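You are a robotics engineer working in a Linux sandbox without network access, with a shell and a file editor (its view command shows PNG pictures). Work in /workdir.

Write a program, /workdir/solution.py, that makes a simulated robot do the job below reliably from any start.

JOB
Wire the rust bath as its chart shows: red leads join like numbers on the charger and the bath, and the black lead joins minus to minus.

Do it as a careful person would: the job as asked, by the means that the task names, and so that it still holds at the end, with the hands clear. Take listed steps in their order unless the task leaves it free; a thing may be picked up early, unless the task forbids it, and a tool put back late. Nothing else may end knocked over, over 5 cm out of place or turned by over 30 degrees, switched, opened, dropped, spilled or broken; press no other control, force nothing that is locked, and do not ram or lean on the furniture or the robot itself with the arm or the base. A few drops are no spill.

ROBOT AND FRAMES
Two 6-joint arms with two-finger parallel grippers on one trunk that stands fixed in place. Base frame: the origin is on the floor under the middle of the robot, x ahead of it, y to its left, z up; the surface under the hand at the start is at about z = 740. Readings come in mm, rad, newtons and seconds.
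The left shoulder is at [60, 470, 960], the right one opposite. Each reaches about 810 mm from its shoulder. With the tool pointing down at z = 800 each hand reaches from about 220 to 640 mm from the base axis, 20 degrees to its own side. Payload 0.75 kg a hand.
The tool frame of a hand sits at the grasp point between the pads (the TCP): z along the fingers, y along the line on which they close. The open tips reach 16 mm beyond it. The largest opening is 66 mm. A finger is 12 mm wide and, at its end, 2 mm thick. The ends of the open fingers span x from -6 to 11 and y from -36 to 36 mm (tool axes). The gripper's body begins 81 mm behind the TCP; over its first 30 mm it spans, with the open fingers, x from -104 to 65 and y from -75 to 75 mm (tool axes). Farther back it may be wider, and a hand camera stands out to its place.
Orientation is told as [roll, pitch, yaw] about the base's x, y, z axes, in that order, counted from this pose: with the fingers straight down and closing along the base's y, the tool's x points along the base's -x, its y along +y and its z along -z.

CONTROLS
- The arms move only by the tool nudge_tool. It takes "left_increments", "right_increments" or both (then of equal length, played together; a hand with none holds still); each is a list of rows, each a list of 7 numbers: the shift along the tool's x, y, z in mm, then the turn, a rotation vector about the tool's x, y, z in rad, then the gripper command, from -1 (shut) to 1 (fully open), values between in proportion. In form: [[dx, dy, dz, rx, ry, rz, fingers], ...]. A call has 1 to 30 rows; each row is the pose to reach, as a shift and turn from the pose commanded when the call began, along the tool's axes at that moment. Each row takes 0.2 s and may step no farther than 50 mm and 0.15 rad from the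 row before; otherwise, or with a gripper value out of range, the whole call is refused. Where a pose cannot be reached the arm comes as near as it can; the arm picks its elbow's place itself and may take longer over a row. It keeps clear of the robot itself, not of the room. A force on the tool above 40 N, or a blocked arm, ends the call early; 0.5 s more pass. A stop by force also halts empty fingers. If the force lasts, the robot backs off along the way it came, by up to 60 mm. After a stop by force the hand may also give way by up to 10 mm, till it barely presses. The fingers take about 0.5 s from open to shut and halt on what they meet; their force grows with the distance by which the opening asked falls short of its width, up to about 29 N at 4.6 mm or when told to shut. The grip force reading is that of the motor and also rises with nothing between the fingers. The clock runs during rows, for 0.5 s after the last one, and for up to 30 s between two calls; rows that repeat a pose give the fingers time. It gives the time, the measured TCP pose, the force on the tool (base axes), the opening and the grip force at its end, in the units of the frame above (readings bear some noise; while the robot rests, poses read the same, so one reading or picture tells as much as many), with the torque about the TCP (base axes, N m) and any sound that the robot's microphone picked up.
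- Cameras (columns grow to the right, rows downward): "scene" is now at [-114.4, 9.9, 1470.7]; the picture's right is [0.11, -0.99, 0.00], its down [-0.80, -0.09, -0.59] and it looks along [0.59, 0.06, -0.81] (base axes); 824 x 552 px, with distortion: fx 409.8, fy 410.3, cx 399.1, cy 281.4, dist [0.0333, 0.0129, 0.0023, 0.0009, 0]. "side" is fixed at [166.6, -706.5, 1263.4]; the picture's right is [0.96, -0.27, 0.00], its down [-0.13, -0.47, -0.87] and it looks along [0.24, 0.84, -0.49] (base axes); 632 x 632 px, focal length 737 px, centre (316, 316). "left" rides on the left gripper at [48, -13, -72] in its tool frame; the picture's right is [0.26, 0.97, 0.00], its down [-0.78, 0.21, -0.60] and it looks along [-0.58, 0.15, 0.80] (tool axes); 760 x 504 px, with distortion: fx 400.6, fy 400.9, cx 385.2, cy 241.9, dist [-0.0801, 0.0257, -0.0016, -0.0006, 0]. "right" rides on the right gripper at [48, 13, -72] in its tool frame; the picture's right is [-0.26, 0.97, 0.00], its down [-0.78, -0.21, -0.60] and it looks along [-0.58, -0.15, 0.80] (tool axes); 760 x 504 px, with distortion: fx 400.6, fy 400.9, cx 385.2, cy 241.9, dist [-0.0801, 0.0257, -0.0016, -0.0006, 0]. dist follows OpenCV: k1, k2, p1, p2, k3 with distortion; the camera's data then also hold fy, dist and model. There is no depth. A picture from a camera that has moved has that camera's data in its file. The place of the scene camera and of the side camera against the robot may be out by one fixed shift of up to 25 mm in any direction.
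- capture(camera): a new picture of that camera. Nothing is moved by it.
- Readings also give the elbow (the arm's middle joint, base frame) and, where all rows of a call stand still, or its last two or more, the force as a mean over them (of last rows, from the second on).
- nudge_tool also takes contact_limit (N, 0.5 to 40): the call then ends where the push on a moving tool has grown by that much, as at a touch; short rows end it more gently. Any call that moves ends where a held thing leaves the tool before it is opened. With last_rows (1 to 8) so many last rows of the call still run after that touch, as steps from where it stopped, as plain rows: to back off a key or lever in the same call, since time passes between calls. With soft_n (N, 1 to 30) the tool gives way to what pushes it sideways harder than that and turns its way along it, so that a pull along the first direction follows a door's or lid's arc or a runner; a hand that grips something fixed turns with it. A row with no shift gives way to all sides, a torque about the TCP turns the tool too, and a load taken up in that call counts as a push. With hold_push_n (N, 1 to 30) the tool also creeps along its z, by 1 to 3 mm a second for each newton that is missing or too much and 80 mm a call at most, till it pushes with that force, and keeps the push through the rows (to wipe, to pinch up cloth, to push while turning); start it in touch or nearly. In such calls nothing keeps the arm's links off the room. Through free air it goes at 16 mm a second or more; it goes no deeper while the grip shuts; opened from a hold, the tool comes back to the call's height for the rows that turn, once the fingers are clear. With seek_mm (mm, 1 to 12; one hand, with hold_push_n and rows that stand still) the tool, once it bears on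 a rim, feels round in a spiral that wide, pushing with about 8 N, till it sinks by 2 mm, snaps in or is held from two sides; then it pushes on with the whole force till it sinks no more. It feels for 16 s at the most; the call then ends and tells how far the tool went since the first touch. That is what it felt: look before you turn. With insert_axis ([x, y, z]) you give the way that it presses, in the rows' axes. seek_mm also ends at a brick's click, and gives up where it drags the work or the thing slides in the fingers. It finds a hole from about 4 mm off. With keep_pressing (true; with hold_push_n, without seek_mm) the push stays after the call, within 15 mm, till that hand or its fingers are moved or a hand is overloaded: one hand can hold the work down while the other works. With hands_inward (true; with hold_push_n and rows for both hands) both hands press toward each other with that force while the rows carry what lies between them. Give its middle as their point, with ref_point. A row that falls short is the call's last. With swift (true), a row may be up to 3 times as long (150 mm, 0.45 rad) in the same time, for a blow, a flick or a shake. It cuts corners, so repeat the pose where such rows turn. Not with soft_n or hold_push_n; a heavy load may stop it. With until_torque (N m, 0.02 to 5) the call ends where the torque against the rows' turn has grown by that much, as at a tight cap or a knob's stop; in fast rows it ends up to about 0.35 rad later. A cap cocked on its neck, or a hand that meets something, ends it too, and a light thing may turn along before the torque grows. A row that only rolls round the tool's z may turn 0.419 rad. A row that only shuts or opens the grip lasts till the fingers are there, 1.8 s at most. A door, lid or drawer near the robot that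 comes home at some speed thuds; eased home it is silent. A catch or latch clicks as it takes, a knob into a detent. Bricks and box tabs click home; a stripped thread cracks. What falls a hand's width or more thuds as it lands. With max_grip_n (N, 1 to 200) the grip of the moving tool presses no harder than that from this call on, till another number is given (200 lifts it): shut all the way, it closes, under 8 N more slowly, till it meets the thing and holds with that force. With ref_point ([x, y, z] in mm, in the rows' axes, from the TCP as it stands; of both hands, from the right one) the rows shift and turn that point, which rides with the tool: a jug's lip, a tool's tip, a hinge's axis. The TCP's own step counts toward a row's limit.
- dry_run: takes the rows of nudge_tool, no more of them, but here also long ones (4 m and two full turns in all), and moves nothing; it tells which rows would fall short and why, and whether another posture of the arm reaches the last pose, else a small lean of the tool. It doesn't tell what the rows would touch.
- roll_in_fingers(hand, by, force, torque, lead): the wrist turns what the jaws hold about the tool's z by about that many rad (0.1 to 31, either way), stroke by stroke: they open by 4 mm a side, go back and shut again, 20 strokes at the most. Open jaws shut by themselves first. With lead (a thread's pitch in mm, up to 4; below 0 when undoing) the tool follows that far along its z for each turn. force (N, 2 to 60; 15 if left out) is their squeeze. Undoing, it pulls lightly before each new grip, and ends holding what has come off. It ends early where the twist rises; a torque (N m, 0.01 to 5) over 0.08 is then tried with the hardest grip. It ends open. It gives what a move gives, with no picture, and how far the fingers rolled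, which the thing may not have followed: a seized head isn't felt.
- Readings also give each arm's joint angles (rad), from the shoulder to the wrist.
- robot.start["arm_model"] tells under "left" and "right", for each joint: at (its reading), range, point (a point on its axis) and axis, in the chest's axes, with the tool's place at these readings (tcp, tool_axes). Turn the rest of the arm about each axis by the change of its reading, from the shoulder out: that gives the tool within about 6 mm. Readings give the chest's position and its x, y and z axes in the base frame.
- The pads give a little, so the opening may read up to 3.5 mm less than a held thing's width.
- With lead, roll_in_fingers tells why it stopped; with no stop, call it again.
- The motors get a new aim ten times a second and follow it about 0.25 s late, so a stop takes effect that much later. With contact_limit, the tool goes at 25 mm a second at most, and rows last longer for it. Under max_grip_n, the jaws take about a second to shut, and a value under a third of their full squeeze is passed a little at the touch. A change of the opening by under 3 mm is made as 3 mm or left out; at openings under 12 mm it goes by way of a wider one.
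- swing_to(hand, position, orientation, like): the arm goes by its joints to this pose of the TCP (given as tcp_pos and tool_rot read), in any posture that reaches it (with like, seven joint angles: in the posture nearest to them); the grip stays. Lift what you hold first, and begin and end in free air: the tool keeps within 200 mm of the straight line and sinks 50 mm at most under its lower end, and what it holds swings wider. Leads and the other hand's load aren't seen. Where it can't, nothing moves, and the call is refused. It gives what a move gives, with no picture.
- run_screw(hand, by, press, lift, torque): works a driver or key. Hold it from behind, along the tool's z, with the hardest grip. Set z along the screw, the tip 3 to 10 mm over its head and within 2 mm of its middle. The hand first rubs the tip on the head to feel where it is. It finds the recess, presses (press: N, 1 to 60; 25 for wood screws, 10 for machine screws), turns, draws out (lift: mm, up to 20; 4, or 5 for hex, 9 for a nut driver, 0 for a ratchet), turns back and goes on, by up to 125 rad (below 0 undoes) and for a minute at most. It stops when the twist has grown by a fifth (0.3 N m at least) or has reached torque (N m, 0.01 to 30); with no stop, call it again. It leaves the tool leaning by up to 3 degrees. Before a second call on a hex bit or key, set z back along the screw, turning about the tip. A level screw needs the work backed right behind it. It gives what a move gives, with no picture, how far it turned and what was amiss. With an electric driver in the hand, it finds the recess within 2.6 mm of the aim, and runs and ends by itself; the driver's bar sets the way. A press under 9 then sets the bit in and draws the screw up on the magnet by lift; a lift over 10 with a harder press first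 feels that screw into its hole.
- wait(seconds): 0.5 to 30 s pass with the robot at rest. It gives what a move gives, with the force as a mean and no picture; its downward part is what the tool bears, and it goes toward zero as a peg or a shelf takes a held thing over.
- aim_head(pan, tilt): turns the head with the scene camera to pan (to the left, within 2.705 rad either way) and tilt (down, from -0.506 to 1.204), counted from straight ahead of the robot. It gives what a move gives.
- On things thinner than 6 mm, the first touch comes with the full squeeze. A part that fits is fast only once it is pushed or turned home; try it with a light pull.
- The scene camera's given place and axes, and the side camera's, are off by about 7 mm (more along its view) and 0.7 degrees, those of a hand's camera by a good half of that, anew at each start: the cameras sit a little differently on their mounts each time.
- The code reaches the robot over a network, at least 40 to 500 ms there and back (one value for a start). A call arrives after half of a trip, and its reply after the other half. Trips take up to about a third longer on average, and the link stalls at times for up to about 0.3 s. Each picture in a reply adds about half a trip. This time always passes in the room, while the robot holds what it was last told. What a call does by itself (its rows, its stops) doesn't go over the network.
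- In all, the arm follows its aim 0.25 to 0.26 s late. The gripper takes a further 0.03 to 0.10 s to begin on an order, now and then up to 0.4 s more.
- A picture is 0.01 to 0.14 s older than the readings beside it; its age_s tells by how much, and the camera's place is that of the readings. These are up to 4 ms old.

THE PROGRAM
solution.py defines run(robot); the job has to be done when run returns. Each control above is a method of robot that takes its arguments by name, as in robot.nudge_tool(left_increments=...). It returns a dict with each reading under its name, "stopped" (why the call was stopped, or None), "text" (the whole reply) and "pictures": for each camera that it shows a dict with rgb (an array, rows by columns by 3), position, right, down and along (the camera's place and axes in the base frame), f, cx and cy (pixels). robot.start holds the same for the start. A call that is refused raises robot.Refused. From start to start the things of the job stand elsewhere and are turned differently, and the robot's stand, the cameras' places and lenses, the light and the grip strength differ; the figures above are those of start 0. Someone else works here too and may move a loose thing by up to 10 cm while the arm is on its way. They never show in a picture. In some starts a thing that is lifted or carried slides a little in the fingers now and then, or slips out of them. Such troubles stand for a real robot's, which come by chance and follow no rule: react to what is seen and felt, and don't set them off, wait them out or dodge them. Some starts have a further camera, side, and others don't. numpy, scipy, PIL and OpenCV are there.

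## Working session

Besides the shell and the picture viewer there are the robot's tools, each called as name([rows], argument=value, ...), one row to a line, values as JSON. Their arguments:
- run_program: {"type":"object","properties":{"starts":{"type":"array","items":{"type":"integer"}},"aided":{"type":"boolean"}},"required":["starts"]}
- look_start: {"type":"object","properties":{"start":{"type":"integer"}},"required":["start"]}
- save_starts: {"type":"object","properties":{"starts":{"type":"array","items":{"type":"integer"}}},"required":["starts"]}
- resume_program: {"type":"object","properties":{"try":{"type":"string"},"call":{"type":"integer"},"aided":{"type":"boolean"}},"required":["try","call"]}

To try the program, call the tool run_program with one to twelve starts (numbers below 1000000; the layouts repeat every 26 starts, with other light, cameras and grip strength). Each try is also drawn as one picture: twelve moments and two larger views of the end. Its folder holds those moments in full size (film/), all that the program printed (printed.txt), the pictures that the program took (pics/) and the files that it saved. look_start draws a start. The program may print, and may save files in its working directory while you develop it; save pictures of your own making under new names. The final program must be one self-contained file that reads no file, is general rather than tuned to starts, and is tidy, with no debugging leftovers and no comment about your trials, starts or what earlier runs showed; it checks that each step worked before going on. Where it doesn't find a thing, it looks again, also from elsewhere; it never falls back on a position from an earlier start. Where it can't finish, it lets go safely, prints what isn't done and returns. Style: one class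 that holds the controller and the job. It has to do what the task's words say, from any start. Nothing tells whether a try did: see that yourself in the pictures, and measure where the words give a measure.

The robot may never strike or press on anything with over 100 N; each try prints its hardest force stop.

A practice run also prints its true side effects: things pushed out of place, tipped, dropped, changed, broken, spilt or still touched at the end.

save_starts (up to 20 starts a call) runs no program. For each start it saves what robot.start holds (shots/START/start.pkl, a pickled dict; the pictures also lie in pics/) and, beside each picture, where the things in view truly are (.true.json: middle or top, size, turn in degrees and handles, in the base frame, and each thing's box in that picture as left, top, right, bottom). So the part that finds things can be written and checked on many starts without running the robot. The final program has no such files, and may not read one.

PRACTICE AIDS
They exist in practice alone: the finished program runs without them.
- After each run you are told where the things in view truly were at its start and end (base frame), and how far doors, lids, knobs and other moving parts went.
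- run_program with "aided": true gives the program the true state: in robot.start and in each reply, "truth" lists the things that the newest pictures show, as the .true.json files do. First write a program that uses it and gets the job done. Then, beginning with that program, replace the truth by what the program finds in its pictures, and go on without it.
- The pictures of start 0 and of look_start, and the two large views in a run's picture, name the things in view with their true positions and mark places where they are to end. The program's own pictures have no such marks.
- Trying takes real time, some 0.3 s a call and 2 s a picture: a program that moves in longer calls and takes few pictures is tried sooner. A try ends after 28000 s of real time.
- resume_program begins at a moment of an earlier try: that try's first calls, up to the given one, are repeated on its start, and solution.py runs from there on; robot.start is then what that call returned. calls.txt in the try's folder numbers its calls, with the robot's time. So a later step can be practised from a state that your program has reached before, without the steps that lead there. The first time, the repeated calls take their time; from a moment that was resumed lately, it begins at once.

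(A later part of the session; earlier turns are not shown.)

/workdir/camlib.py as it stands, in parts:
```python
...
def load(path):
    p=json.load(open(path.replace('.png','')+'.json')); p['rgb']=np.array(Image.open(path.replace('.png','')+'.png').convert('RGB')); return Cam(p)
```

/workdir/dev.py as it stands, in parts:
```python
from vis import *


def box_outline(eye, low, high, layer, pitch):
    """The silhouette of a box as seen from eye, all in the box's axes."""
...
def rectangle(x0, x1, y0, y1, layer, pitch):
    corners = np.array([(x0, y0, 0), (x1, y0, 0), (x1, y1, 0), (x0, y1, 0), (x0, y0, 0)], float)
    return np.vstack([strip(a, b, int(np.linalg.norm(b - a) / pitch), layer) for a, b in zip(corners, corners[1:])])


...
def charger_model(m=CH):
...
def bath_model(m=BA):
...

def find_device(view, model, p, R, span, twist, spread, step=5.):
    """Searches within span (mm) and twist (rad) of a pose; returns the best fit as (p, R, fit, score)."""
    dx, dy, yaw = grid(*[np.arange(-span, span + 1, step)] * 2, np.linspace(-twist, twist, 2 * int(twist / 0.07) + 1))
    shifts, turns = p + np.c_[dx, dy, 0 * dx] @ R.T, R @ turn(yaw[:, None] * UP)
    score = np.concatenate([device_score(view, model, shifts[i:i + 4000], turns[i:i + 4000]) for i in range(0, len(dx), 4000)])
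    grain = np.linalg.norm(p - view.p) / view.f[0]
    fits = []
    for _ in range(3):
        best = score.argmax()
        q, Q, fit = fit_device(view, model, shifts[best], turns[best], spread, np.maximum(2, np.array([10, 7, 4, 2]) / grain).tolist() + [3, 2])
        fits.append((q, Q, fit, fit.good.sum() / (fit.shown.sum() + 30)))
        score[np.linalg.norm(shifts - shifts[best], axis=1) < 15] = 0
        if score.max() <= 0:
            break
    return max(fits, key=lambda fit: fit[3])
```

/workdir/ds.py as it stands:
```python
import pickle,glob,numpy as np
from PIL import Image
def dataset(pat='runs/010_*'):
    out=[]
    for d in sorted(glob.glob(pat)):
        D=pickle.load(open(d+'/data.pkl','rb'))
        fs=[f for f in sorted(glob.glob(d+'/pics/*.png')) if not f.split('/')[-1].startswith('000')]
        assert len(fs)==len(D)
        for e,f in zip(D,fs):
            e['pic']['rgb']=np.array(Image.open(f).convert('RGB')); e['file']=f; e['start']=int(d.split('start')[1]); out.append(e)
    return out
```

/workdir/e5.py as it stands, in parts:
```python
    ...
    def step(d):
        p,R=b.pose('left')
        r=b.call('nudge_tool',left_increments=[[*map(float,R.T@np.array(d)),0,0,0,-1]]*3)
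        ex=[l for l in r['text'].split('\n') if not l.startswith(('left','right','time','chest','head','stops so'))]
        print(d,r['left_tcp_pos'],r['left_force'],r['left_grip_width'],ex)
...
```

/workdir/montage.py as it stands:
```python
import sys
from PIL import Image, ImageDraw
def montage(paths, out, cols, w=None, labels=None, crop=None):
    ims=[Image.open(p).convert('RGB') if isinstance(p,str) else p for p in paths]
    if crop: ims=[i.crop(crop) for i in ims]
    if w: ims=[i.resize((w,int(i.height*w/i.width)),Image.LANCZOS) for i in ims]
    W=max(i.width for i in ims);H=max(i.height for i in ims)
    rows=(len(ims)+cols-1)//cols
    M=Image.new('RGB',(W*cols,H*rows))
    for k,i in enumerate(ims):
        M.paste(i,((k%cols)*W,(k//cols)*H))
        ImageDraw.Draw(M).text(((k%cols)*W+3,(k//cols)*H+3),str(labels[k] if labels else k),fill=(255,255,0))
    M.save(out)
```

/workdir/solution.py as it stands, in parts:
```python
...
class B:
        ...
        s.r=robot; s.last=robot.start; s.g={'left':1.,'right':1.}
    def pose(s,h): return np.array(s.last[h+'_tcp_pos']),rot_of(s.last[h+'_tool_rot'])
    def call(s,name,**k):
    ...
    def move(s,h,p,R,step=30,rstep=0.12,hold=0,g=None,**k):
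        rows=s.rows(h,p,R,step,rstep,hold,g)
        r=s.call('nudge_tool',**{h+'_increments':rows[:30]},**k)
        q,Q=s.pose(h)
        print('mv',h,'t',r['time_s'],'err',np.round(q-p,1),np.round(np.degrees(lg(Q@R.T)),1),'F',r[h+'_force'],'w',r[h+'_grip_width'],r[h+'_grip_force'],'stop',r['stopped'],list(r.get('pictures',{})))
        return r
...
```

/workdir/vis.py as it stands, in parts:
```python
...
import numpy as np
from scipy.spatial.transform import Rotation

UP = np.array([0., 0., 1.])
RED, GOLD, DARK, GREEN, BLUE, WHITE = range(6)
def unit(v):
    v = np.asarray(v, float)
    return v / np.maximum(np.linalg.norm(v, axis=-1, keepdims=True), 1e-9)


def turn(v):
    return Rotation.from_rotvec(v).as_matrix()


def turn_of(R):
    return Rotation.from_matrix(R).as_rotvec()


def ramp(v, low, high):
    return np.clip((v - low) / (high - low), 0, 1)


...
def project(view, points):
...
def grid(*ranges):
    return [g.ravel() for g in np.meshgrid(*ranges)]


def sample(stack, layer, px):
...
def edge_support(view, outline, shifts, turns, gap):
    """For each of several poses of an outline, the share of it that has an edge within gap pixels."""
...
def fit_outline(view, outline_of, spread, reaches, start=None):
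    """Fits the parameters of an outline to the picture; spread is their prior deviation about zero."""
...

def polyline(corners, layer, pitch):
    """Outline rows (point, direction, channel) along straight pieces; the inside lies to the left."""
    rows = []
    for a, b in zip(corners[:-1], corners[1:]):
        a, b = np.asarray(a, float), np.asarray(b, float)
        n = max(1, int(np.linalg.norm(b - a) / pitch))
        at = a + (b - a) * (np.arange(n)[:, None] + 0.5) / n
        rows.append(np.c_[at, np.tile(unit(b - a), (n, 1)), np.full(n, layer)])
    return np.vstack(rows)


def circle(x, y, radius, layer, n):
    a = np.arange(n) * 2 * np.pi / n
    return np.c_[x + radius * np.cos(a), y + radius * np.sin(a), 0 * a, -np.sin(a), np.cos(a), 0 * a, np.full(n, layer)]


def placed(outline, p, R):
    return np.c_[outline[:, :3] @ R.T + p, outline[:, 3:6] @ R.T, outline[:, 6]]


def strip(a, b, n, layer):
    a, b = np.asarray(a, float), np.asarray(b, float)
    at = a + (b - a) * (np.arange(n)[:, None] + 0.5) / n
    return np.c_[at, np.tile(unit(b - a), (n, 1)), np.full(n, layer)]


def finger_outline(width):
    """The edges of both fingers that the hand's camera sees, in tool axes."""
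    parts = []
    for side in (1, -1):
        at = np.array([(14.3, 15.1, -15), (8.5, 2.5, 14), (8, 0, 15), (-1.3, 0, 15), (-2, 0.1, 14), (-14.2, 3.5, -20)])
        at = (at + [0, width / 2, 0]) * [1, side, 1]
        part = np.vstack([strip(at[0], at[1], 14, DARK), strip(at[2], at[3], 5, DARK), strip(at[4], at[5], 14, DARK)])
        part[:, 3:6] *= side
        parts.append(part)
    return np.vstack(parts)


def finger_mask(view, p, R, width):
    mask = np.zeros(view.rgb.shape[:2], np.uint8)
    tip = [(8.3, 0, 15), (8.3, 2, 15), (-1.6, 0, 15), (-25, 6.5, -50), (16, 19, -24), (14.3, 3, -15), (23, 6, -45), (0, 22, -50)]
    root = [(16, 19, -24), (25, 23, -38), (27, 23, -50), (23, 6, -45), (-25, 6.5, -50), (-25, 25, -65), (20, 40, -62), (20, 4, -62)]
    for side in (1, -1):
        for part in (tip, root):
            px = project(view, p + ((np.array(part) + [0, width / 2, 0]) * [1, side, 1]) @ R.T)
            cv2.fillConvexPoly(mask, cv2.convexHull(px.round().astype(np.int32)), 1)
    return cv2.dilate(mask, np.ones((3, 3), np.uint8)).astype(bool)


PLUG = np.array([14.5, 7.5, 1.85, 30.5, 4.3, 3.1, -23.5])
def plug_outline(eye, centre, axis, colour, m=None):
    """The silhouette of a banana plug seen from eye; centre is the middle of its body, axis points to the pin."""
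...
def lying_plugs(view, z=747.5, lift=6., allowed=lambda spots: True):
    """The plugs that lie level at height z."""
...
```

```bash
cd /workdir
ls runs/006_start0/pics | tr '\n' ' '; python3 - <<'E'
from montage import *
import glob
f=sorted(glob.glob('/workdir/runs/006_start0/pics/*left.png'))
montage([f[1],f[-2]],'/workdir/v/a.png',2,crop=(80,0,680,400))
E
```

```text
023_right.json 023_right.png 024_left.json 024_left.png 026_left.json 026_left.png 029_left.json 029_left.png 031_left.json 031_left.png 034_left.json 034_left.png 036_left.json 036_left.png 039_left.json 039_left.png 040_side.json 040_side.png 
```

View /workdir/v/a.png

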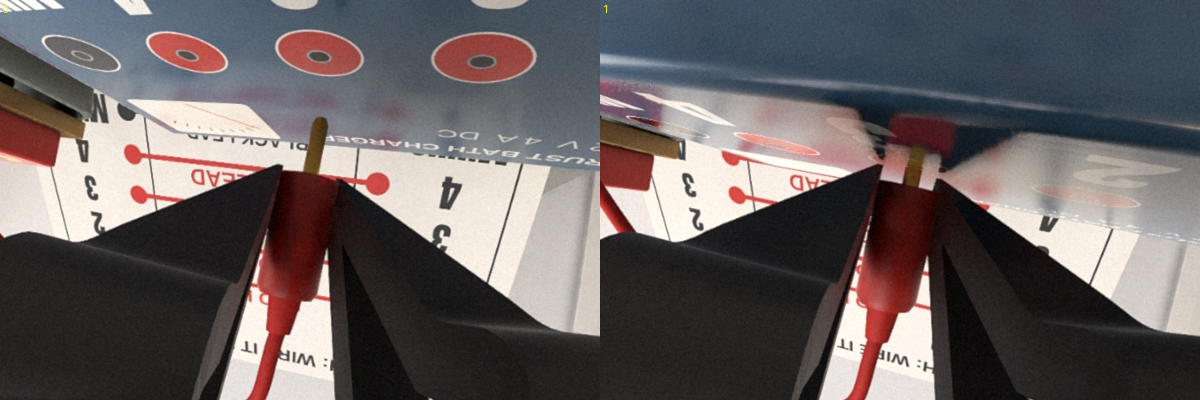

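```bash
cd /workdir && cat > geo.py <<'E'
SIDES = {"left": 1, "right": -1}
STRAIGHT_DOWN = np.diag([-1., 1., -1.])
TABLE = 740.
LYING = TABLE + 7.5
SEATED = 19.5
CORD = 490.


def tool_axes(heading, lean=0., roll=0.):
    """A tool that faces heading, with its fingers leaning that way and rolled about that direction."""
    return Rotation.from_euler("ZXY", [heading, roll, -lean]).as_matrix() @ STRAIGHT_DOWN


def level(heading):
    return np.array([np.cos(heading), np.sin(heading), 0.])


def heading_of(v):
    return np.arctan2(v[1], v[0])


def wrapped(angle):
    return (angle + np.pi) % (2 * np.pi) - np.pi


def aligning(a, b):
    """The least turn that takes the direction a to b."""
    return turn(unit(np.cross(a, b)) * np.arccos(np.clip(a @ b, -1, 1)))


def gripper_points(hand, width):
    """Points on the hull of the gripper in tool axes, and which of them lie on the fingers."""
    fingers = [(x, side * (width / 2 + 2 + 0.3 * (16 - z)), z) for side in (1, -1) for z in (15, 5, -8, -22, -36, -50, -62)
               for x in (min(8 + 0.3 * (16 - z), 28), max(-2 - 0.39 * (16 - z), -28))]
    body = np.vstack([np.stack(grid(*part), 1) for part in (
        ((-20, 0, 20), np.linspace(-75, 75, 13), [-73]), ((-32, 32), np.linspace(-75, 75, 7), [-100]),
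        ((45, 65), np.array((-10, 0, 10)) - 16 * SIDES[hand], (-73, -93)),
        ((-65, -106), (-21, 0, 21), [-105]), ([-118], (-21, 0, 21), [-133]), ((-35, 35), (-35, 0, 35), (-140, -180, -220)))])
    return np.vstack([fingers, body]), np.arange(len(fingers) + len(body)) < len(fingers)


def box_distance(points, centre, heading, half):
    d = np.abs((points - centre) @ turn(UP * heading)) - half
    return np.linalg.norm(np.maximum(d, 0), axis=-1) + np.minimum(d.max(-1), 0)


def upright_plug(view, p, axis, colour, moves):
    """Fits a plug that is not on the table. moves: search ranges along it, across it in the picture's depth, and in pitch."""
    across = unit(np.cross(p - view.p, axis)) if moves.side is None else moves.side
    away = np.cross(axis, across)
    along, deep, aside, pitch = grid(moves.along, moves.deep, moves.aside, moves.pitch)
    shifts = p + along[:, None] * axis + deep[:, None] * away + aside[:, None] * across
    turns = turn(pitch[:, None] * across)
    grain = np.linalg.norm(p - view.p) / view.f[0]
    score = edge_support(view, placed(plug_outline(view.p, p, axis, colour), -p, np.eye(3)), shifts, turns, max(1.5, 0.8 / grain))
    p, axis = shifts[score.argmax()], turns[score.argmax()] @ axis

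    def pose(x):
        return p + x[0] * axis + x[1] * away + x[2] * across, turn(x[3] * across + x[4] * away) @ axis

    fit = fit_outline(view, lambda x: plug_outline(view.p, *pose(x), colour), moves.spread, [max(2., 1.5 / grain), 3, 2, 2])
    return (*pose(fit.x), fit)
E
cat > ctl.py <<'E'
class Mishap(Exception):
    """A step did not go as it should."""


class Wiring:
    """Joins the charger and the bath, one plug at a time."""

    ORDER = ("2", "4", "minus", "3", "1")
    SLANT = np.radians(51)

    def __init__(self, robot):
        self.robot = robot
        self.last = robot.start
        self.shoulder = {hand: np.array(self.last["chest position"]) + np.array(self.last["chest axes"]).T
                         @ robot.start["arm_model"][hand]["point"][1] for hand in SIDES}
        self.grip = {hand: 66. for hand in SIDES}
        self.mount = {}
        for hand in SIDES:
            p, R = self.pose(hand)
            view = make_view(robot.start["pictures"][hand])
            at, axes = R.T @ (view.p - p), R.T @ view.R
            self.mount[hand] = Bag(told_p=at, told_R=axes, p=at, R=axes, quality=0.)
        self.offset = {hand: np.zeros(3) for hand in SIDES}
        self.devices = [charger_model(), bath_model()]
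        for device in self.devices:
            device.p, device.heading, device.filled, device.seen_by = None, 0., {}, {}
        self.plugs = []
        self.held = None
        self.scene = None

    # ---------------------------------------------------------------- moving

    def pose(self, hand):
        return (np.array(self.last[hand + "_tcp_pos"], float),
                Rotation.from_euler("xyz", self.last[hand + "_tool_rot"]).as_matrix() @ STRAIGHT_DOWN)

    def width(self, hand):
        return self.last[hand + "_grip_width"]

    def rows(self, hand, poses):
        p, R = self.pose(hand)
        fingers = float(np.clip(self.grip[hand] / 33 - 1, -1, 1))
        return [[*map(float, R.T @ (q - p)), *map(float, turn_of(R.T @ Q)), fingers] for q, Q in poses]

    def send(self, hand, poses, **options):
        """Plays poses on one hand and tells why the call was stopped, if it was."""
        try:
            self.last = self.robot.nudge_tool(**{hand + "_increments": self.rows(hand, poses)}, **options)
        except self.robot.Refused as refusal:
            raise Mishap(f"a move was refused: {refusal}")
        if self.held and self.held.hand == hand and self.width(hand) < 8:
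            self.held.plug.p, self.held.plug.seen = np.r_[self.pose(hand)[0][:2], LYING], False
            self.held = None
            raise Mishap("the plug slipped out of the fingers")
        return self.last["stopped"]

    def angles(self, hand, p, R):
        """Heading, lean and roll of a pose, with the heading counted round from the way the arm points."""
        heading, roll, lean = Rotation.from_matrix(R @ STRAIGHT_DOWN).as_euler("ZXY")
        arm = heading_of(p - 200 * R[:, 2] - self.shoulder[hand])
        return np.array([arm + wrapped(heading - arm), -lean, roll])

    def path(self, hand, start, goal, step=35.):
        a, b = self.angles(hand, *start), self.angles(hand, *goal)
        n = int(max(np.linalg.norm(goal[0] - start[0]) / step, np.linalg.norm(b - a) / 0.115)) + 1
        return [(start[0] + k * (goal[0] - start[0]), tool_axes(*(a + k * (b - a)))) for k in np.arange(1, n + 1) / n]

    def move(self, hand, p, R, within=None, step=35.):
        """Goes straight to a pose through free air, then corrects on the readings till it is within so many mm."""
        for _ in range(6):
            poses = self.path(hand, self.pose(hand), (p, R), step)
            stopped = self.send(hand, poses[:20])
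            if stopped:
                raise Mishap(f"the {hand} arm was stopped: {stopped}")
            if len(poses) <= 20:
                break
        for _ in range(6 if within else 0):
            q, Q = self.pose(hand)
            if np.linalg.norm(q - p) < within and np.linalg.norm(turn_of(Q.T @ R)) < 0.015 + 0.004 * within:
                break
            self.move(hand, p, R)
        q, Q = self.pose(hand)
        if np.linalg.norm(q - p) > 45 or np.linalg.norm(turn_of(Q.T @ R)) > 0.25:
            raise Mishap(f"the {hand} arm fell short")

    def set_grip(self, hand, width):
        self.grip[hand] = width
        self.send(hand, [self.pose(hand)] * 3)

    def park(self, hand):
        home = np.array([300., 430 * SIDES[hand], 1030])
        p, R = self.pose(hand)
        if np.linalg.norm(p - home) < 40:
            return
        if p[2] < 900:
            self.move(hand, np.r_[p[:2] - unit(p[:2] - self.shoulder[hand][:2]) * (p[0] > 380) * 30, 920], R)
        self.grip[hand] = 66.
        self.move(hand, home, STRAIGHT_DOWN, step=45.)

    # ---------------------------------------------------------------- reach and room

    def ease(self, hand, p, R):
        """How far the arm stays from its limits at a pose: at least 1 when at ease, below 0 when it can't get there."""
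        upper, fore = 305.9, 300.
        wrist = p - 200 * R[:, 2] - self.shoulder[hand]
        far = np.linalg.norm(wrist)
        if not 150 < far < 600:
            return -1 - abs(far - 600) / 100
        out, rise = level(heading_of(wrist)), np.arcsin(wrist[2] / far)
        shoulder = rise + np.arccos((upper ** 2 + far ** 2 - fore ** 2) / (2 * upper * far))
        slope = rise - np.arccos((fore ** 2 + far ** 2 - upper ** 2) / (2 * fore * far))
        forearm, side, z = out * np.cos(slope) + UP * np.sin(slope), np.cross(UP, out), R[:, 2]
        hinge = unit(np.cross(forearm, z))
        bend = np.arccos(np.clip(forearm @ z, -1, 1))
        twist = np.arctan2(z @ side, z @ np.cross(side, forearm))
        spin = np.arctan2(R[:, 1] @ np.cross(z, hinge), R[:, 1] @ hinge)
        return min((592 - far) / 35, (shoulder - 0.2) / 0.1, (bend - 0.2) / 0.25, (2.12 - bend) / 0.15,
                   (2.75 - abs(twist)) / 0.3, (2.85 - abs(spin)) / 0.3)

    def socket(self, device, name):
        return device.p + turn(UP * device.heading) @ device.sockets[name]

    def room(self, hand, p, R, width, but=None):
        """The gap between the gripper and the fixed or standing things; p is in the scene camera's reckoning."""
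        local, finger = gripper_points(hand, width)
        points = local @ R.T + p
        gaps = [points[~finger, 2].min() - TABLE - 4,
                box_distance(points + self.offset[hand], np.array([-130., 0, 633]), 0, [300, 900, 200]).min()]
        for device in self.devices:
            gaps.append(box_distance(points, device.p - UP * 60, device.heading, [*device.half, 60]).min() + 5 * (device is but))
            gaps += [box_distance(points, self.socket(device, name) + UP * 20, 0, [7, 7, 22]).min() for name in device.filled]
        return min(gaps)

    def grasp(self, plug_p, axis, slant, roll, flip=False):
        """The pose that takes a lying plug with the fingers at slant to its axis."""
        R = tool_axes(heading_of(axis) + np.pi * (not flip), slant - np.pi / 2, roll)
        back = 9. if slant < 1.2 else 0.
        return plug_p - back * axis + UP * 6.5 - R[:, 1] * R[2, 1] * (-6.5), R

    def best_grasp(self, hand, p, axis, to_insert):
        """The best way for a hand to take a lying plug, as (merit, style); merit is below 0 if there is none."""
        if to_insert:
            styles = [(self.SLANT + more, roll, False) for more in (0, 0.08) for roll in (0, -0.13, 0.13)]
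        else:
            styles = [(slant, roll, flip) for slant in (np.pi / 2, 1.25) for roll in (0, -0.14, 0.14, -0.26, 0.26) for flip in (False, True)]
        ranked = []
        for style in styles:
            q, R = self.grasp(p, axis, *style)
            merit = min(1, *(self.ease(hand, q + self.offset[hand] + UP * up, R) for up in (0, 90)))
            if merit > 0:
                merit = min(merit, (self.room(hand, q, R, 30) - 9) / 8)
                merit *= 1 - 1.5 * abs(style[1]) - abs(style[0] - styles[0][0])
            ranked.append((merit, style))
        return max(ranked)

    def plugging_pose(self, socket, heading, held, back=0., up=0., lean=0.):
        """The pose that holds the tip of the pin so far before and above a socket."""
        R = tool_axes(heading, self.SLANT)
        R = turn(np.cross(UP, level(heading)) * lean) @ aligning(R @ held.axis, -UP) @ R
        return socket - back * level(heading) + up * UP - R @ (held.p + PLUG[3] * held.axis), R

    def best_heading(self, hand, device, name):
        """The best side from which a hand can plug into a socket, as (merit, heading)."""
        axis = np.array([np.sin(self.SLANT), 0, np.cos(self.SLANT)])
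        held = Bag(p=9 * axis + [-4, 0, 3], axis=axis)
        socket = self.socket(device, name)
        shift = device.seen_by[hand].p - device.p if hand in device.seen_by else self.offset[hand]
        ranked = []
        for heading in device.heading + np.radians(np.arange(-60, 61, 7.5)):
            poses = [self.plugging_pose(socket, heading, held, *at) for at in ((0, -11), (0, 8), (45, 20), (45, 0), (75, 55, 0.35))]
            merit = min(1, *(self.ease(hand, p + shift, R) for p, R in poses))
            if merit > 0:
                merit = min(merit, *((self.room(hand, p, R, 26, device) - 1) / 8 for p, R in poses))
                merit *= 1 - 0.5 * abs(heading - device.heading)
            ranked.append((merit, heading))
        return max(ranked)

    # ---------------------------------------------------------------- looking

    def look(self, hand):
        """A picture of a hand's camera, placed by the fingers that it sees."""
        view, mount, width = make_view(self.robot.capture(camera=hand)["pictures"][hand]), self.mount[hand], self.width(hand)
        R = view.R @ mount.told_R.T
        p = view.p - R @ mount.told_p
        if mount.quality < 0.9 and width > 25:
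            view.p, view.R = mount.told_p, mount.told_R
            fingers = finger_outline(width)
            fit = fit_outline(view, lambda x: placed(fingers, x[:3] + view.p - turn(x[3:]) @ view.p, turn(x[3:])),
                              [4, 4, 4, .005, .005, .005], [40, 30, 20, 10, 5, 3, 2])
            if fit.good.mean() > max(mount.quality, 0.4):
                back = turn(-fit.x[3:])
                mount.p, mount.R, mount.quality = mount.told_p - back @ fit.x[:3], back @ mount.told_R, fit.good.mean()
        view.p, view.R, view.tcp = p + R @ mount.p, R @ mount.R, p
        view.hidden = finger_mask(view, p, R, width)
        return view

    def open_table(self, view, spots, margin=4.):
        """Which spots lie before or beside the devices, and are not covered by them in the picture."""
        free = spots[:, 0] < max(device.p[0] for device in self.devices) + 70
        for device in self.devices:
            for z in np.linspace(LYING, device.top, 6):
                at = spots + (view.p - spots) * (z - LYING) / (view.p[2] - LYING)
                free &= box_distance(at, device.p, device.heading, [*device.half, 200]) > margin - 12 * (z > LYING)
        return free

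    def find_devices(self, view):
        for device in self.devices:
            p, R, _, score = find_device(view, device, np.array([520, 50, device.top]), np.eye(3), 300, 0.55,
                                         [8, 8, .5, .005, .005, .08], step=9)
            if score < 0.3:
                raise Mishap(f"the {device.name} is not in sight")
            if device.p is not None and np.linalg.norm(p - device.p) > 8:
                device.seen_by = {}
            device.p, device.heading = p, heading_of(R[:, 0])

    def survey(self):
        """With the hands out of the way, finds the devices and the loose plugs."""
        for hand in SIDES:
            self.park(hand)
        if self.scene is None:
            self.last = self.robot.aim_head(pan=0.1, tilt=0.9)
        self.scene = make_view(self.robot.capture(camera="scene")["pictures"]["scene"])
        self.find_devices(self.scene)
        seen = [plug for plug in lying_plugs(self.scene, lift=0.5, allowed=lambda spots: self.open_table(self.scene, spots))
                if plug.edges > 0.55 and plug.paint > 0.22]
        self.follow(seen)

    def follow(self, seen):
        """Matches the plugs in a picture to those known; the rest are new."""
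        loose = [plug for plug in self.plugs if plug.socket is None]
        cost = np.array([[np.sqrt(np.linalg.norm(a.p - b.p)) + 3 * (1 - a.axis @ b.axis) * a.seen + 1000 * (a.colour != b.colour)
                          - 8 * b.edges for b in seen] for a in loose]).reshape(len(loose), len(seen))
        for plug in loose:
            plug.seen = False
        used = set()
        for i, j in zip(*linear_sum_assignment(cost)):
            if cost[i, j] < 500:
                loose[i].p, loose[i].axis, loose[i].seen = seen[j].p, seen[j].axis, True
                used.add(j)
        for j, plug in enumerate(seen):
            if j not in used and sum(known.colour == plug.colour for known in self.plugs) < (8 if plug.colour == RED else 2):
                self.plugs.append(Bag(p=plug.p, axis=plug.axis, colour=plug.colour, seen=True, mate=None, socket=None))
        self.pair()

    def pair(self):
        """Finds out which plugs are the two ends of one lead, by following the cords over the table."""
        for colour in (RED, DARK):
            single = [plug for plug in self.plugs if plug.mate is None and plug.colour == colour]
            if len(single) < 2:
                continue
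            length = cord_lengths(self.scene, np.array([plug.p - 28 * plug.axis for plug in single]), colour)
            left = [i for i, plug in enumerate(single) if plug.axis[1] > 0]
            right = [i for i, plug in enumerate(single) if plug.axis[1] <= 0]
            cost = np.array([[length[i, j] + 0.03 * (single[i].p[0] - single[j].p[0]) ** 2 for j in right] for i in left])
            for i, j in zip(*linear_sum_assignment(cost.reshape(len(left), len(right)))):
                single[left[i]].mate, single[right[j]].mate = single[right[j]], single[left[i]]

    def spot(self, hand, plug):
        """Finds a plug in the picture of a hand above it, by the pattern that it makes with its neighbours."""
        view = self.look(hand)
        seen = [other for other in lying_plugs(view) if other.edges > 0.62 and other.paint > 0.2]
        known = [other for other in self.plugs if other.socket is None]
        best = (-np.inf, None)
        for a in seen:
            for b in known:
                shift = a.p - b.p
                if a.colour != b.colour or np.linalg.norm((shift - self.offset[hand])[:2]) > 60:
                    continue
                merit, match = -np.linalg.norm((shift - self.offset[hand])[:2]) / 40, None
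                for c in seen:
                    gaps = [np.linalg.norm((c.p - d.p - shift)[:2]) + 99 * (c.colour != d.colour) + 20 * (1 - c.axis @ d.axis) for d in known]
                    merit += max(0, 1 - min(gaps) / 18)
                    if known[int(np.argmin(gaps))] is plug and min(gaps) < 14:
                        match = c
                best = max(best, (merit, match), key=lambda entry: entry[0])
        if best[1] is None:
            raise Mishap("the plug is not where it was")
        return best[1].p, best[1].axis

    def gauge(self, view):
        """Measures how the plug sits in the fingers."""
        held, mount = self.held, self.mount[self.held.hand]
        own = Bag(**{**vars(view), "p": mount.p, "R": mount.R})
        own.hidden = finger_mask(own, np.zeros(3), np.eye(3), self.width(held.hand) + 1, [-SIDES[held.hand]])
        moves = Bag(side=np.array([0., 1, 0]), along=np.arange(-12, 13.), deep=np.arange(-8, 9, 2.), aside=[0], pitch=np.arange(-.4, .41, .1),
                    spread=[4, 3, .5, .1, .02])
        held.p, held.axis, fit = upright_plug(own, held.p * [1, 0, 1], unit(held.axis * [1, 0, 1]), held.plug.colour, moves)
        hull = cv2.convexHull(fit.px.round().astype(np.int32))
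        view.hidden |= cv2.fillConvexPoly(np.zeros(view.hidden.shape, np.uint8), hull, 1).astype(bool)
        return fit.good.sum() / max(fit.shown.sum(), 30)

    def sight(self, hand, device, view, span, spread):
        """Finds a device in a hand's picture. Its top is level, which tells how the hand truly stands."""
        known = device.seen_by.get(hand) or Bag(p=device.p + self.offset[hand], tilt=np.eye(3))
        view.p, view.R = view.tcp + known.tilt @ (view.p - view.tcp), known.tilt @ view.R
        upright = turn(UP * device.heading)
        p, R, _, score = find_device(view, device, known.p, upright, span, 0.15 * (span > 20), spread, max(3., span / 12), view.tcp)
        if score < 0.3:
            raise Mishap(f"the {hand} hand does not see the {device.name}")
        wrong = upright @ R.T
        view.p, view.R = view.tcp + wrong @ (view.p - view.tcp), wrong @ view.R
        device.seen_by[hand] = Bag(p=view.tcp + wrong @ (p - view.tcp), tilt=wrong @ known.tilt)

    # ---------------------------------------------------------------- handling

    def touch_down(self, hand, p, R):
        """Lowers the hand until it meets the table, which it should at about p."""
        for limit in (5, 8):
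            q, _ = self.pose(hand)
            drop = np.arange(2, max(q[2] - p[2], 0) + 14, 2.5)[:30]
            self.send(hand, [(np.r_[p[:2], q[2] - d], R) for d in drop], contact_limit=limit)
            if self.pose(hand)[0][2] < p[2] + 5:
                break

    def take(self, hand, plug, to_insert):
        merit, style = self.best_grasp(hand, plug.p, plug.axis, to_insert)
        q, R = self.grasp(plug.p + self.offset[hand], plug.axis, *style)
        self.grip[hand] = 66.
        self.move(hand, q + UP * 150, R)
        self.move(hand, q + UP * 100, R)
        p, axis = self.spot(hand, plug)
        self.grip[hand] = 32. - 30 * abs(style[1])
        for height in (40, 17, 17, 17):
            q, R = self.grasp(p, axis, *style)
            self.move(hand, q + UP * height, R, within=2.)
            view = self.look(hand)
            seen = [other for other in lying_plugs(view, p[2], allowed=lambda spots: np.linalg.norm(spots - p, axis=1) < 30)
                    if other.colour == plug.colour and other.edges > 0.5 and np.linalg.norm(other.p - p) < 20]
            if not seen:
                raise Mishap("the plug is no longer under the hand")
            p, axis = seen[0].p, unit(seen[0].axis * [1, 1, 0])
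            q, R = self.grasp(p, axis, *style)
            if height < 20 and np.linalg.norm((q - self.pose(hand)[0])[:2]) < 2.5:
                break
        self.offset[hand] = (p - plug.p) * [1, 1, 0]
        self.touch_down(hand, q, R)
        self.set_grip(hand, 0.)
        if not 11 < self.width(hand) < 17:
            self.set_grip(hand, 32.)
            raise Mishap("the fingers did not close on the plug")
        q, R = self.pose(hand)
        self.held = Bag(hand=hand, plug=plug, p=R.T @ (np.r_[p[:2], q[2] - 6] - q), axis=R.T @ axis, style=style, floor=q[2])
        self.move(hand, q + UP * 90, R, step=25.)
        if self.gauge(self.look(hand)) < 0.3:
            raise Mishap("the plug does not sit well in the fingers")

    def lay(self, p, axis):
        """Lays the held plug on the table."""
        held, hand = self.held, self.held.hand
        q, R = self.grasp(p + self.offset[hand], axis, held.style[0], 0, held.style[2])
        self.move(hand, q + UP * 90, R)
        self.move(hand, q + UP * 25, R, within=3.)
        self.touch_down(hand, q, R)
        held.plug.p, held.plug.axis = p, axis
        self.held = None
        self.set_grip(hand, 30.)
        self.move(hand, self.pose(hand)[0] + UP * 60, R)

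    def aim(self, device, name, heading, *offsets):
        """The pose to ask of the holding hand so that the pin truly stands at these offsets from a socket."""
        known = device.seen_by.get(self.held.hand) or Bag(p=device.p + self.offset[self.held.hand], tilt=np.eye(3))
        p, R = self.plugging_pose(self.socket(device, name) + known.p - device.p, heading, self.held, *offsets)
        return p, known.tilt.T @ R

    def insert(self, device, name):
        held, hand = self.held, self.held.hand
        _, heading = self.best_heading(hand, device, name)
        p, R = self.aim(device, name, heading, 130, 55, 0.35)
        q, Q = self.pose(hand)
        self.move(hand, np.r_[(q[:2] + p[:2]) / 2, p[2]] - 20 * level(0), R)
        self.move(hand, p, R)
        for offsets, within, span, spread in (((75, 55, 0.35), None, 60, 1.), ((45, 20), 4., 15, 0.5), ((14, 6), 1.2, 3, 0.25)):
            self.move(hand, *self.aim(device, name, heading, *offsets), within=within)
            view = self.look(hand)
            self.gauge(view)
            self.sight(hand, device, view, span, spread * np.repeat([10, .06], 3))
        self.move(hand, *self.aim(device, name, heading, 0, 5), within=0.8)
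        for force in (14, 22):
            self.send(hand, [self.pose(hand)] * 10, hold_push_n=force, seek_mm=4, insert_axis=list(map(float, held.axis)))
            self.gauge(self.look(hand))
            depth = (self.aim(device, name, heading)[0] - self.pose(hand)[0])[2]
            if depth > 10:
                break
        self.held = None
        held.plug.socket, device.filled[name] = (device, name), held.plug
        self.set_grip(hand, 26.)
        p, R = self.pose(hand)
        self.move(hand, p - 45 * level(heading) + 14 * UP, R, step=15.)
        self.standing(hand, device, name)
        self.move(hand, p - 70 * level(heading) + 80 * UP, R)

    def standing(self, hand, device, name):
        """How high the middle of a plug stands over its socket."""
        view = self.look(hand)
        self.sight(hand, device, view, 6, 0.4 * np.repeat([10, .06], 3))
        socket = self.socket(device, name) + device.seen_by[hand].p - device.p
        moves = Bag(side=None, along=np.arange(-14, 4, 0.7), deep=[0], aside=np.arange(-2, 2.1), pitch=[0], spread=[3, .3, 1, .02, .05])
        p, axis, fit = upright_plug(view, socket + SEATED * UP, -UP, device.filled[name].colour, moves)
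        return (p - socket)[2], fit.good.sum() / max(fit.shown.sum(), 30)

    # ---------------------------------------------------------------- the job

    def anchor(self, plug):
        return plug.p if plug.socket is None else self.socket(*plug.socket) + 40 * UP

    def free_places(self, plug):
        """Spots and directions on the table where a plug may be laid, nearest first."""
        x, y, heading = grid(np.arange(250, 540, 12.), np.arange(-330, 400, 20.), np.radians(np.arange(0, 360, 22.5)))
        spots, axes = np.c_[x, y, np.full(len(x), LYING)], np.c_[np.cos(heading), np.sin(heading), 0 * x]
        busy = np.maximum(np.maximum(self.scene.paint[RED], self.scene.paint[DARK]), self.scene.paint[GOLD])[None]
        clutter = np.mean([sample(busy, 0, project(self.scene, spots + s * axes + t * np.cross(UP, axes) - 5 * UP))
                           for s in range(-24, 37, 4) for t in range(-16, 17, 4)], 0)
        cost = np.linalg.norm(spots - plug.p, axis=1) / 300 + 25 * clutter + 0.3 * (1 - axes @ plug.axis)
        good = self.open_table(self.scene, spots + 30 * axes, 15) & self.open_table(self.scene, spots, 25)
        if plug.mate is not None:
            span = np.linalg.norm(spots - self.anchor(plug.mate), axis=1)
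            good &= (span < (CORD - 70 if plug.mate.socket else CORD + 50)) & (span > 120)
        for other in self.plugs:
            if other is not plug and other.socket is None:
                good &= np.linalg.norm(spots + 5 * axes - other.p, axis=1) > 45
        return [(spots[i], axes[i], cost[i]) for i in np.flatnonzero(good)[np.argsort(cost[good])]]

    def shift(self, plug, taker):
        """Moves a plug to a place where the hand named taker can take it for plugging."""
        ways = {hand: self.best_grasp(hand, plug.p, plug.axis, False) for hand in SIDES}
        best = (np.inf,)
        for p, axis, cost in self.free_places(plug)[:1500]:
            if cost > best[0]:
                break
            q, R = self.grasp(p, axis, self.SLANT, 0)
            merit = min(1, self.ease(taker, q + self.offset[taker], R))
            merit = min(merit, (self.room(taker, q, R, 30) - 9) / 8) if merit > 0.5 else 0
            for hand, (own, style) in ways.items():
                if merit > 0.5 and own > 0:
                    q, R = self.grasp(p, axis, style[0], 0, style[2])
                    if self.ease(hand, q + self.offset[hand] + 45 * UP, R) > 0.5 and self.room(hand, q, R, 30) > 15:
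                        best = min(best, (cost + 2 - merit - own, hand, p, axis), key=lambda way: way[0])
        if len(best) == 1:
            raise Mishap("there is no way to move the plug to a better place")
        self.take(best[1], plug, False)
        self.lay(*best[2:])

    def way(self, plug, device, name):
        """The cost of putting a plug into a socket, the hand that does it, and whether it can take the plug as it lies."""
        ways = []
        for hand in SIDES:
            reach = self.best_heading(hand, device, name)[0]
            take = self.best_grasp(hand, plug.p, plug.axis, True)[0]
            ways.append(((1 - reach) * 2 + 50 * (reach <= 0.1) + (1 - take if take > 0 else 3), hand, take > 0))
        return min(ways)

    def next_step(self, name):
        """The plug to handle next for this pair of sockets, and the device that it goes into."""
        empty = [device for device in self.devices if name not in device.filled]
        if len(empty) == 1:
            first = next(device.filled[name] for device in self.devices if name in device.filled)
            return first.mate, empty[0]
        colour = DARK if name == "minus" else RED
        loose = [plug for plug in self.plugs if plug.colour == colour and plug.socket is None and plug.mate and plug.mate.socket is None]
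        if not loose:
            raise Mishap("no lead is in sight")
        far = max(loose, key=lambda plug: plug.p[0] + plug.mate.p[0])
        steps = []
        for plug in (far, far.mate):
            for device, other in (empty, empty[::-1]):
                pull = np.linalg.norm(self.socket(device, name) - plug.mate.p) - (CORD - 110)
                steps.append((self.way(plug, device, name)[0] + self.way(plug.mate, other, name)[0] + max(pull, 0) / 60, plug, device))
        return min(steps, key=lambda step: step[0])[1:]

    def wire(self, name):
        for _ in range(8):
            if all(name in device.filled for device in self.devices):
                return
            try:
                self.survey()
                plug, device = self.next_step(name)
                _, hand, ready = self.way(plug, device, name)
                if ready:
                    self.take(hand, plug, True)
                    self.insert(device, name)
                else:
                    self.shift(plug, hand)
            except Mishap as mishap:
                print(f"lead {name}: {mishap}")
                if self.held:
                    raise

    def run(self):
        for name in self.ORDER:
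            self.wire(name)
        self.survey()


def run(robot):
    Wiring(robot).run()
E
cat >> vis.py <<'E'


def cord_lengths(view, ends, colour, pitch=2.5):
    """The lengths of the ways between cord ends on the table, where bare table counts many times over."""
    xs, ys = (np.arange(ends[:, i].min() - 90, ends[:, i].max() + 90, pitch) for i in (0, 1))
    cells = np.stack(np.meshgrid(xs, ys, [742.], indexing="ij"), -1)[:, :, 0]
    tone = sample(view.edge, colour, project(view, cells)).astype(np.float32)
    toll = 1 + 20 * ramp(cv2.morphologyEx(tone, cv2.MORPH_TOPHAT, np.ones((9, 9), np.uint8)), 40, 12)
    index = np.arange(toll.size).reshape(toll.shape)
    links = [(index[:-1], index[1:], 1), (index[:, :-1], index[:, 1:], 1), (index[:-1, :-1], index[1:, 1:], 1.41), (index[:-1, 1:], index[1:, :-1], 1.41)]
    a, b = (np.concatenate([link[i].ravel() for link in links]) for i in (0, 1))
    steps = np.concatenate([np.full(link[0].size, link[2] * pitch) for link in links])
    graph = coo_matrix((steps * (toll.ravel()[a] + toll.ravel()[b]) / 2, (a, b)), (toll.size, toll.size))
    nodes = index[np.abs(xs - ends[:, :1]).argmin(1), np.abs(ys - ends[:, 1:2]).argmin(1)]
    return dijkstra(graph, directed=False, indices=nodes)[:, nodes]
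E
python3 - <<'E'
s=open('/workdir/vis.py').read()
s=s.replace("from scipy.spatial.transform import Rotation","from scipy.optimize import linear_sum_assignment\nfrom scipy.sparse import coo_matrix\nfrom scipy.sparse.csgraph import dijkstra\nfrom scipy.spatial.transform import Rotation")
s=s.replace("def finger_mask(view, p, R, width):","def finger_mask(view, p, R, width, sides=(1, -1)):").replace("""    for side in (1, -1):
        for part in (tip, root):""","""    for side in sides:
        for part in (tip, root):""")
a=s.index('def polyline'); b=s.index('def circle'); s=s[:a]+s[b:]
open('/workdir/vis.py','w').write(s)
s=open('/workdir/dev.py').read()
s=s.replace("spread, step=5.):","spread, step=5., pivot=None):").replace("+ [3, 2])","+ [3, 2], pivot)")
open('/workdir/dev.py','w').write(s)
E
cat > debug.py <<'E'


# ======== development only ========
import time as _time, pickle as _pickle, traceback as _tb
from PIL import Image as _Image, ImageDraw as _Draw
np.set_printoptions(precision=1, suppress=True, linewidth=250)
_log = open("log.txt", "w"); _views = []; _S = Bag(depth=0, n=0, truth=None, w=None)
def L(*a): print(" " * _S.depth + " ".join(str(x) for x in a), file=_log, flush=True)
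def _s(v):
    if isinstance(v, Bag):
        if hasattr(v, "name"): return v.name
        if hasattr(v, "rgb"): return "view"
        if hasattr(v, "colour"): return "plug%s%s" % ("RGK"[v.colour], v.p[:2].round())
        return "bag"
    if isinstance(v, np.ndarray):
        if v.shape == (3, 3): return "R" + str(np.degrees(Rotation.from_matrix(v @ STRAIGHT_DOWN).as_euler("ZXY")).round())
        return str(v.round(2))
    if isinstance(v, (tuple, list)): return "(" + ",".join(_s(x) for x in v[:8]) + ")"
    if isinstance(v, float): return "%.2f" % v
    return str(v)
def _flush():
    while _views:
        n, v, fits = _views.pop()
        im = _Image.fromarray((255 * (v.rgb / 255.) ** .8).astype(np.uint8)); d = _Draw.Draw(im)
        for f in fits:
            for p, g, s in zip(f.px, f.good, f.shown):
                if s: d.rectangle([p[0] - .5, p[1] - .5, p[0] + .5, p[1] + .5], fill=(0, 255, 0) if g > .4 else (255, 0, 255))
        im.save("o%03d.jpg" % n, quality=88)
def _rec(name, pick):
    f = globals()[name]
    def g(view, *a, **k):
        r = f(view, *a, **k)
        if _views: _views[-1][2].extend(pick(r))
        if name == "find_device": L("  dev", a[0].name, r[0], np.degrees(turn_of(r[1] @ a[2].T)), "d", r[0] - a[1], "score %.2f" % r[3])
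        if name == "lying_plugs": L("  plugs", " ".join("%s%s%d/%d" % ("RGK"[p.colour], p.p.round().astype(int), p.paint * 100, p.edges * 100) for p in r if p.edges > .4))
        return r
    globals()[name] = g
_rec("find_device", lambda r: [r[2]]); _rec("lying_plugs", lambda r: [p.fit for p in r if p.edges > .45]); _rec("upright_plug", lambda r: [r[2]])
_mv = make_view
def make_view(pic):
    _flush(); v = _mv(pic); _views.append((_S.n, v, [])); return v
class _Robot:
    def __init__(s, r): s.r = r; s.start = r.start; s.Refused = r.Refused
    def __getattr__(s, name):
        def f(**k):
            r = getattr(s.r, name)(**k); _S.n += 1
            if name == "capture":
                T = r.get("truth"); o = ""
                if T and k["camera"] != "scene":
                    p = _S.w.pose(k["camera"])[0]; P = [t for t in T if "plug" in t["name"]]
                    if P: t = min(P, key=lambda t: np.linalg.norm(t["centre"] - p)); o = "true %s tilt %s yaw %s" % (t["centre"], t["tilt"], t["yaw"])
                L("  #%d pic" % _S.n, k["camera"], o)
            elif name == "nudge_tool":
                h = "left" if "left_increments" in k else "right"; opt = {a: b for a, b in k.items() if "incr" not in a and a != "insert_axis"}
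                extra = [l for l in r["text"].split("\n") if l and not l.startswith(("left_", "right_", "time", "chest", "head"))]
                L("  #%d t%.0f" % (_S.n, r["time_s"]), h[0], len(k[h + "_increments"]), np.array(k[h + "_increments"][-1][:3]), "->", np.array(r[h + "_tcp_pos"]), "F", np.array(r[h + "_force"]).round(), "w", r[h + "_grip_width"], opt or "", extra or "")
            return r
        return f
def _trace(name):
    f = getattr(Wiring, name)
    def g(self, *a, **k):
        _S.w = self; L(name, *map(_s, a)); _S.depth += 1
        try:
            r = f(self, *a, **k)
            if name == "gauge": L("= %.2f" % r, "p", self.held.p, "slant %.1f" % np.degrees(np.arctan2(self.held.axis[0], self.held.axis[2])))
            elif r is not None: L("=", _s(r))
            if name == "take": L("mount", [(m.p - m.told_p, round(m.quality, 2)) for m in self.mount.values()], "offset", list(self.offset.values()))
            return r
        except Mishap as m:
            L("!!", m); raise
        finally: _S.depth -= 1
    setattr(Wiring, name, g)
for _n in "wire survey next_step take lay insert shift spot gauge standing touch_down recover press search drag reseat".split():
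    if hasattr(Wiring, _n): _trace(_n)
def run(robot):
    try: Wiring(_Robot(robot)).run()
    except Exception: L(_tb.format_exc()); print(_tb.format_exc()[-300:])
    _flush()
E
cat > build.py <<'E'
import sys
parts=[open('vis.py').read(), open('dev.py').read().replace('from vis import *\n\n\n',''), open('geo.py').read(), open('ctl.py').read()]
s='\n\n'.join(p.strip('\n')+'\n' for p in parts)
open('lib.py','w').write(s)
open('solution.py','w').write(s+(open('debug.py').read() if 'final' not in sys.argv else ''))
E
python3 build.py && cat > t6.py <<'E'
from lib import *
from ds import dataset
import pickle,time
np.set_printoptions(precision=1,suppress=True,linewidth=200)
for e in dataset():
    if e['tag']!='survey': continue
    st=pickle.load(open(f"shots/{e['start']}/start.pkl",'rb'))
    w=Wiring(Bag(start=st,capture=lambda camera:{'pictures':{'scene':e['pic']}},aim_head=lambda **k:st)); w.park=lambda h:0
    t=time.time(); w.survey(); print(e['start'],'%.1fs'%(time.time()-t),[(d.p[:2].round().tolist(),round(d.heading,2)) for d in w.devices],len(w.plugs))
    for p in sorted(w.plugs,key=lambda p:-p.p[0]):
        if p.axis[1]>0: print('  ',p.colour,p.p[:2],p.mate.p[:2],[round(w.best_grasp(h,q.p,q.axis,k)[0],1) for h,q in(('left',p),('right',p.mate)) for k in(True,False)])
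    print('  ',[(d.name[0]+n,[(round(float(m),1),int(np.degrees(a))) for m,a in(w.best_heading(h,d,n) for h in SIDES)]) for d in w.devices[1:] for n in d.sockets])
    t=time.time(); p,d=w.next_step('2'); print('  ',p.p,d.name,'%.1fs'%(time.time()-t))
E
python3 t6.py | sed 's/np.float64//g'
```

```text
15 1.6s [([500.0, 184.0], (0.1)), ([543.0, -70.0], (0.05))] 10
   0 [467.5 334.7] [ 418.9 -205.1] [(-4.1), 1.0, (-3.7), (0.3)]
   0 [364.3 308. ] [ 375.5 -233.6] [(-1.5), 0.7, (0.8), 1.0]
   2 [333.1 295.8] [ 342.4 -246.6] [(1.0), 1.0, (1.0), 1.0]
   0 [295.8 310. ] [ 300.8 -231.7] [(1.0), 1.0, (1.0), 1.0]
   0 [255.1 287.5] [ 247.4 -254.7] [(0.5), 0.8, (0.2), 0.6]
   [('b1', [(0.7, -19), (0.3, 32)]), ('b2', [(1.0, 2), (0.9, 10)]), ('b3', [(-1.7, -49), (1.0, 2)]), ('b4', [(-1.2, -57), (1.0, 2)]), ('bminus', [(0.5, -34), (1.0, 2)])]
   [ 418.9 -205.1  747.5] charger 0.4s
17 1.4s [([599.0, 194.0], (0.03)), ([635.0, -54.0], (0.02))] 10
   0 [503.  280.9] [ 546.1 -243. ] [(-2.1), (-0.2), (-0.1), (0.7)]
   0 [470.  308.9] [ 467.4 -215. ] [(-1.2), 0.8, (0.7), 0.8]
   2 [436.8 311.5] [ 434.4 -212. ] [(1.0), 1.0, (1.0), 1.0]
   0 [403.6 298.2] [ 401.7 -225.2] [(1.0), 1.0, (1.0), 1.0]
   0 [339.  300.5] [ 340.9 -222.5] [(1.0), 1.0, (1.0), 1.0]
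   [('b1', [(-1.1, -36), (-1.5, 38)]), ('b2', [(0.7, -13), (0.2, 38)]), ('b3', [(-2.2, -43), (0.6, 8)]), ('b4', [(-1.6, -51), (1.0, 1)]), ('bminus', [(-1.1, -43), (0.9, 16)])]
   [ 546.1 -243.   747.5] charger 0.3s
20 1.6s [([594.0, 293.0], (-0.05)), ([575.0, 43.0], (-0.04))] 10
   0 [489.1 413. ] [ 513.4 -124.4] [(-1.7), (0.5), (-1.3), (0.3)]
   0 [430.8 407.9] [ 443.4 -129. ] [(1.0), 1.0, (-0.9), (1.0)]
   2 [377.8 388.1] [ 378.6 -147.7] [(1.0), 1.0, (0.9), 1.0]
   0 [335.8 423.9] [ 345.  -112.1] [(1.0), (1.0), (0.9), 1.0]
   0 [280.8 436.9] [296.6 -98.3] [(1.0), 0.8, (0.9), 1.0]
   [('b1', [(1.0, -2), (-1.7, 50)]), ('b2', [(1.0, -2), (-1.2, 50)]), ('b3', [(-1.1, -39), (0.6, 20)]), ('b4', [(0.7, -24), (1.0, -2)]), ('bminus', [(1.0, -2), (0.4, 27)])]
   [ 513.4 -124.4  747.5] charger 0.3s
22 1.5s [([533.0, 133.0], (0.34)), ([528.0, -119.0], (0.01))] 10
   0 [415.2 253.3] [ 419.3 -264.1] [(-1.8), 0.7, (-3.9), (0.1)]
   0 [382.2 245.2] [ 387.2 -272.3] [(-1.2), 0.8, (-1.5), 0.7]
   2 [349.9 248. ] [ 354.2 -269.5] [(0.8), 1.0, (0.8), 1.0]
   0 [317.7 242.4] [ 322.2 -274.7] [(1.0), 1.0, (1.0), 1.0]
   0 [281.6 242.4] [ 283.9 -274.1] [(1.0), 1.0, (1.0), 1.0]
   [('b1', [(0.3, -29), (0.9, 15)]), ('b2', [(0.9, -14), (1.0, 0)]), ('b3', [(-2.0, -51), (1.0, 0)]), ('b4', [(-1.5, -59), (1.0, 0)]), ('bminus', [(0.1, -51), (1.0, 0)])]
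   [415.2 253.3 747.5] bath 0.3s
3 1.6s [([550.0, 209.0], (-0.01)), ([569.0, -39.0], (-0.01))] 10
   0 [461.  341.5] [ 454.1 -184.8] [(-1.9), 0.7, (-0.7), (0.3)]
   0 [427.8 333.7] [ 420.5 -192. ] [(-1.5), (0.8), (-1.4), 0.7]
   2 [394.9 337.6] [ 387.6 -189. ] [(1.0), 1.0, (1.0), 1.0]
   0 [361.7 332.5] [ 354.3 -192.9] [(1.0), 1.0, (1.0), 1.0]
   0 [325.7 332.9] [ 290.7 -190.8] [(1.0), 1.0, (1.0), 1.0]
   [('b1', [(0.6, -15), (-1.1, 44)]), ('b2', [(1.0, 0), (0.7, 29)]), ('b3', [(-1.6, -45), (1.0, 0)]), ('b4', [(-1.1, -53), (1.0, 0)]), ('bminus', [(0.5, -30), (1.0, 0)])]
   [ 454.1 -184.8  747.5] charger 0.4s
6 1.6s [([567.0, 114.0], (-0.01)), ([579.0, -129.0], (-0.04))] 10
   0 [464.4 231.5] [ 442.8 -304.2] [(-1.7), (0.5), (-2.5), 1.0]
   0 [383.9 237.2] [ 380.6 -298.3] [(1.0), 1.0, (1.0), 1.0]
   2 [350.1 240.2] [ 347.  -295.2] [(1.0), 1.0, (1.0), 1.0]
   0 [304.2 226.1] [ 313.4 -308.7] [(1.0), 1.0, (1.0), 1.0]
   0 [270.  253.6] [ 262.8 -280.7] [(1.0), 1.0, (1.0), (0.9)]
   [('b1', [(-1.2, -39), (0.5, 20)]), ('b2', [(0.5, -24), (1.0, -2)]), ('b3', [(-2.4, -47), (1.0, -2)]), ('b4', [(-1.8, -54), (1.0, -2)]), ('bminus', [(-1.3, -47), (1.0, -2)])]
   [ 442.8 -304.2  747.5] charger 0.3s
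```

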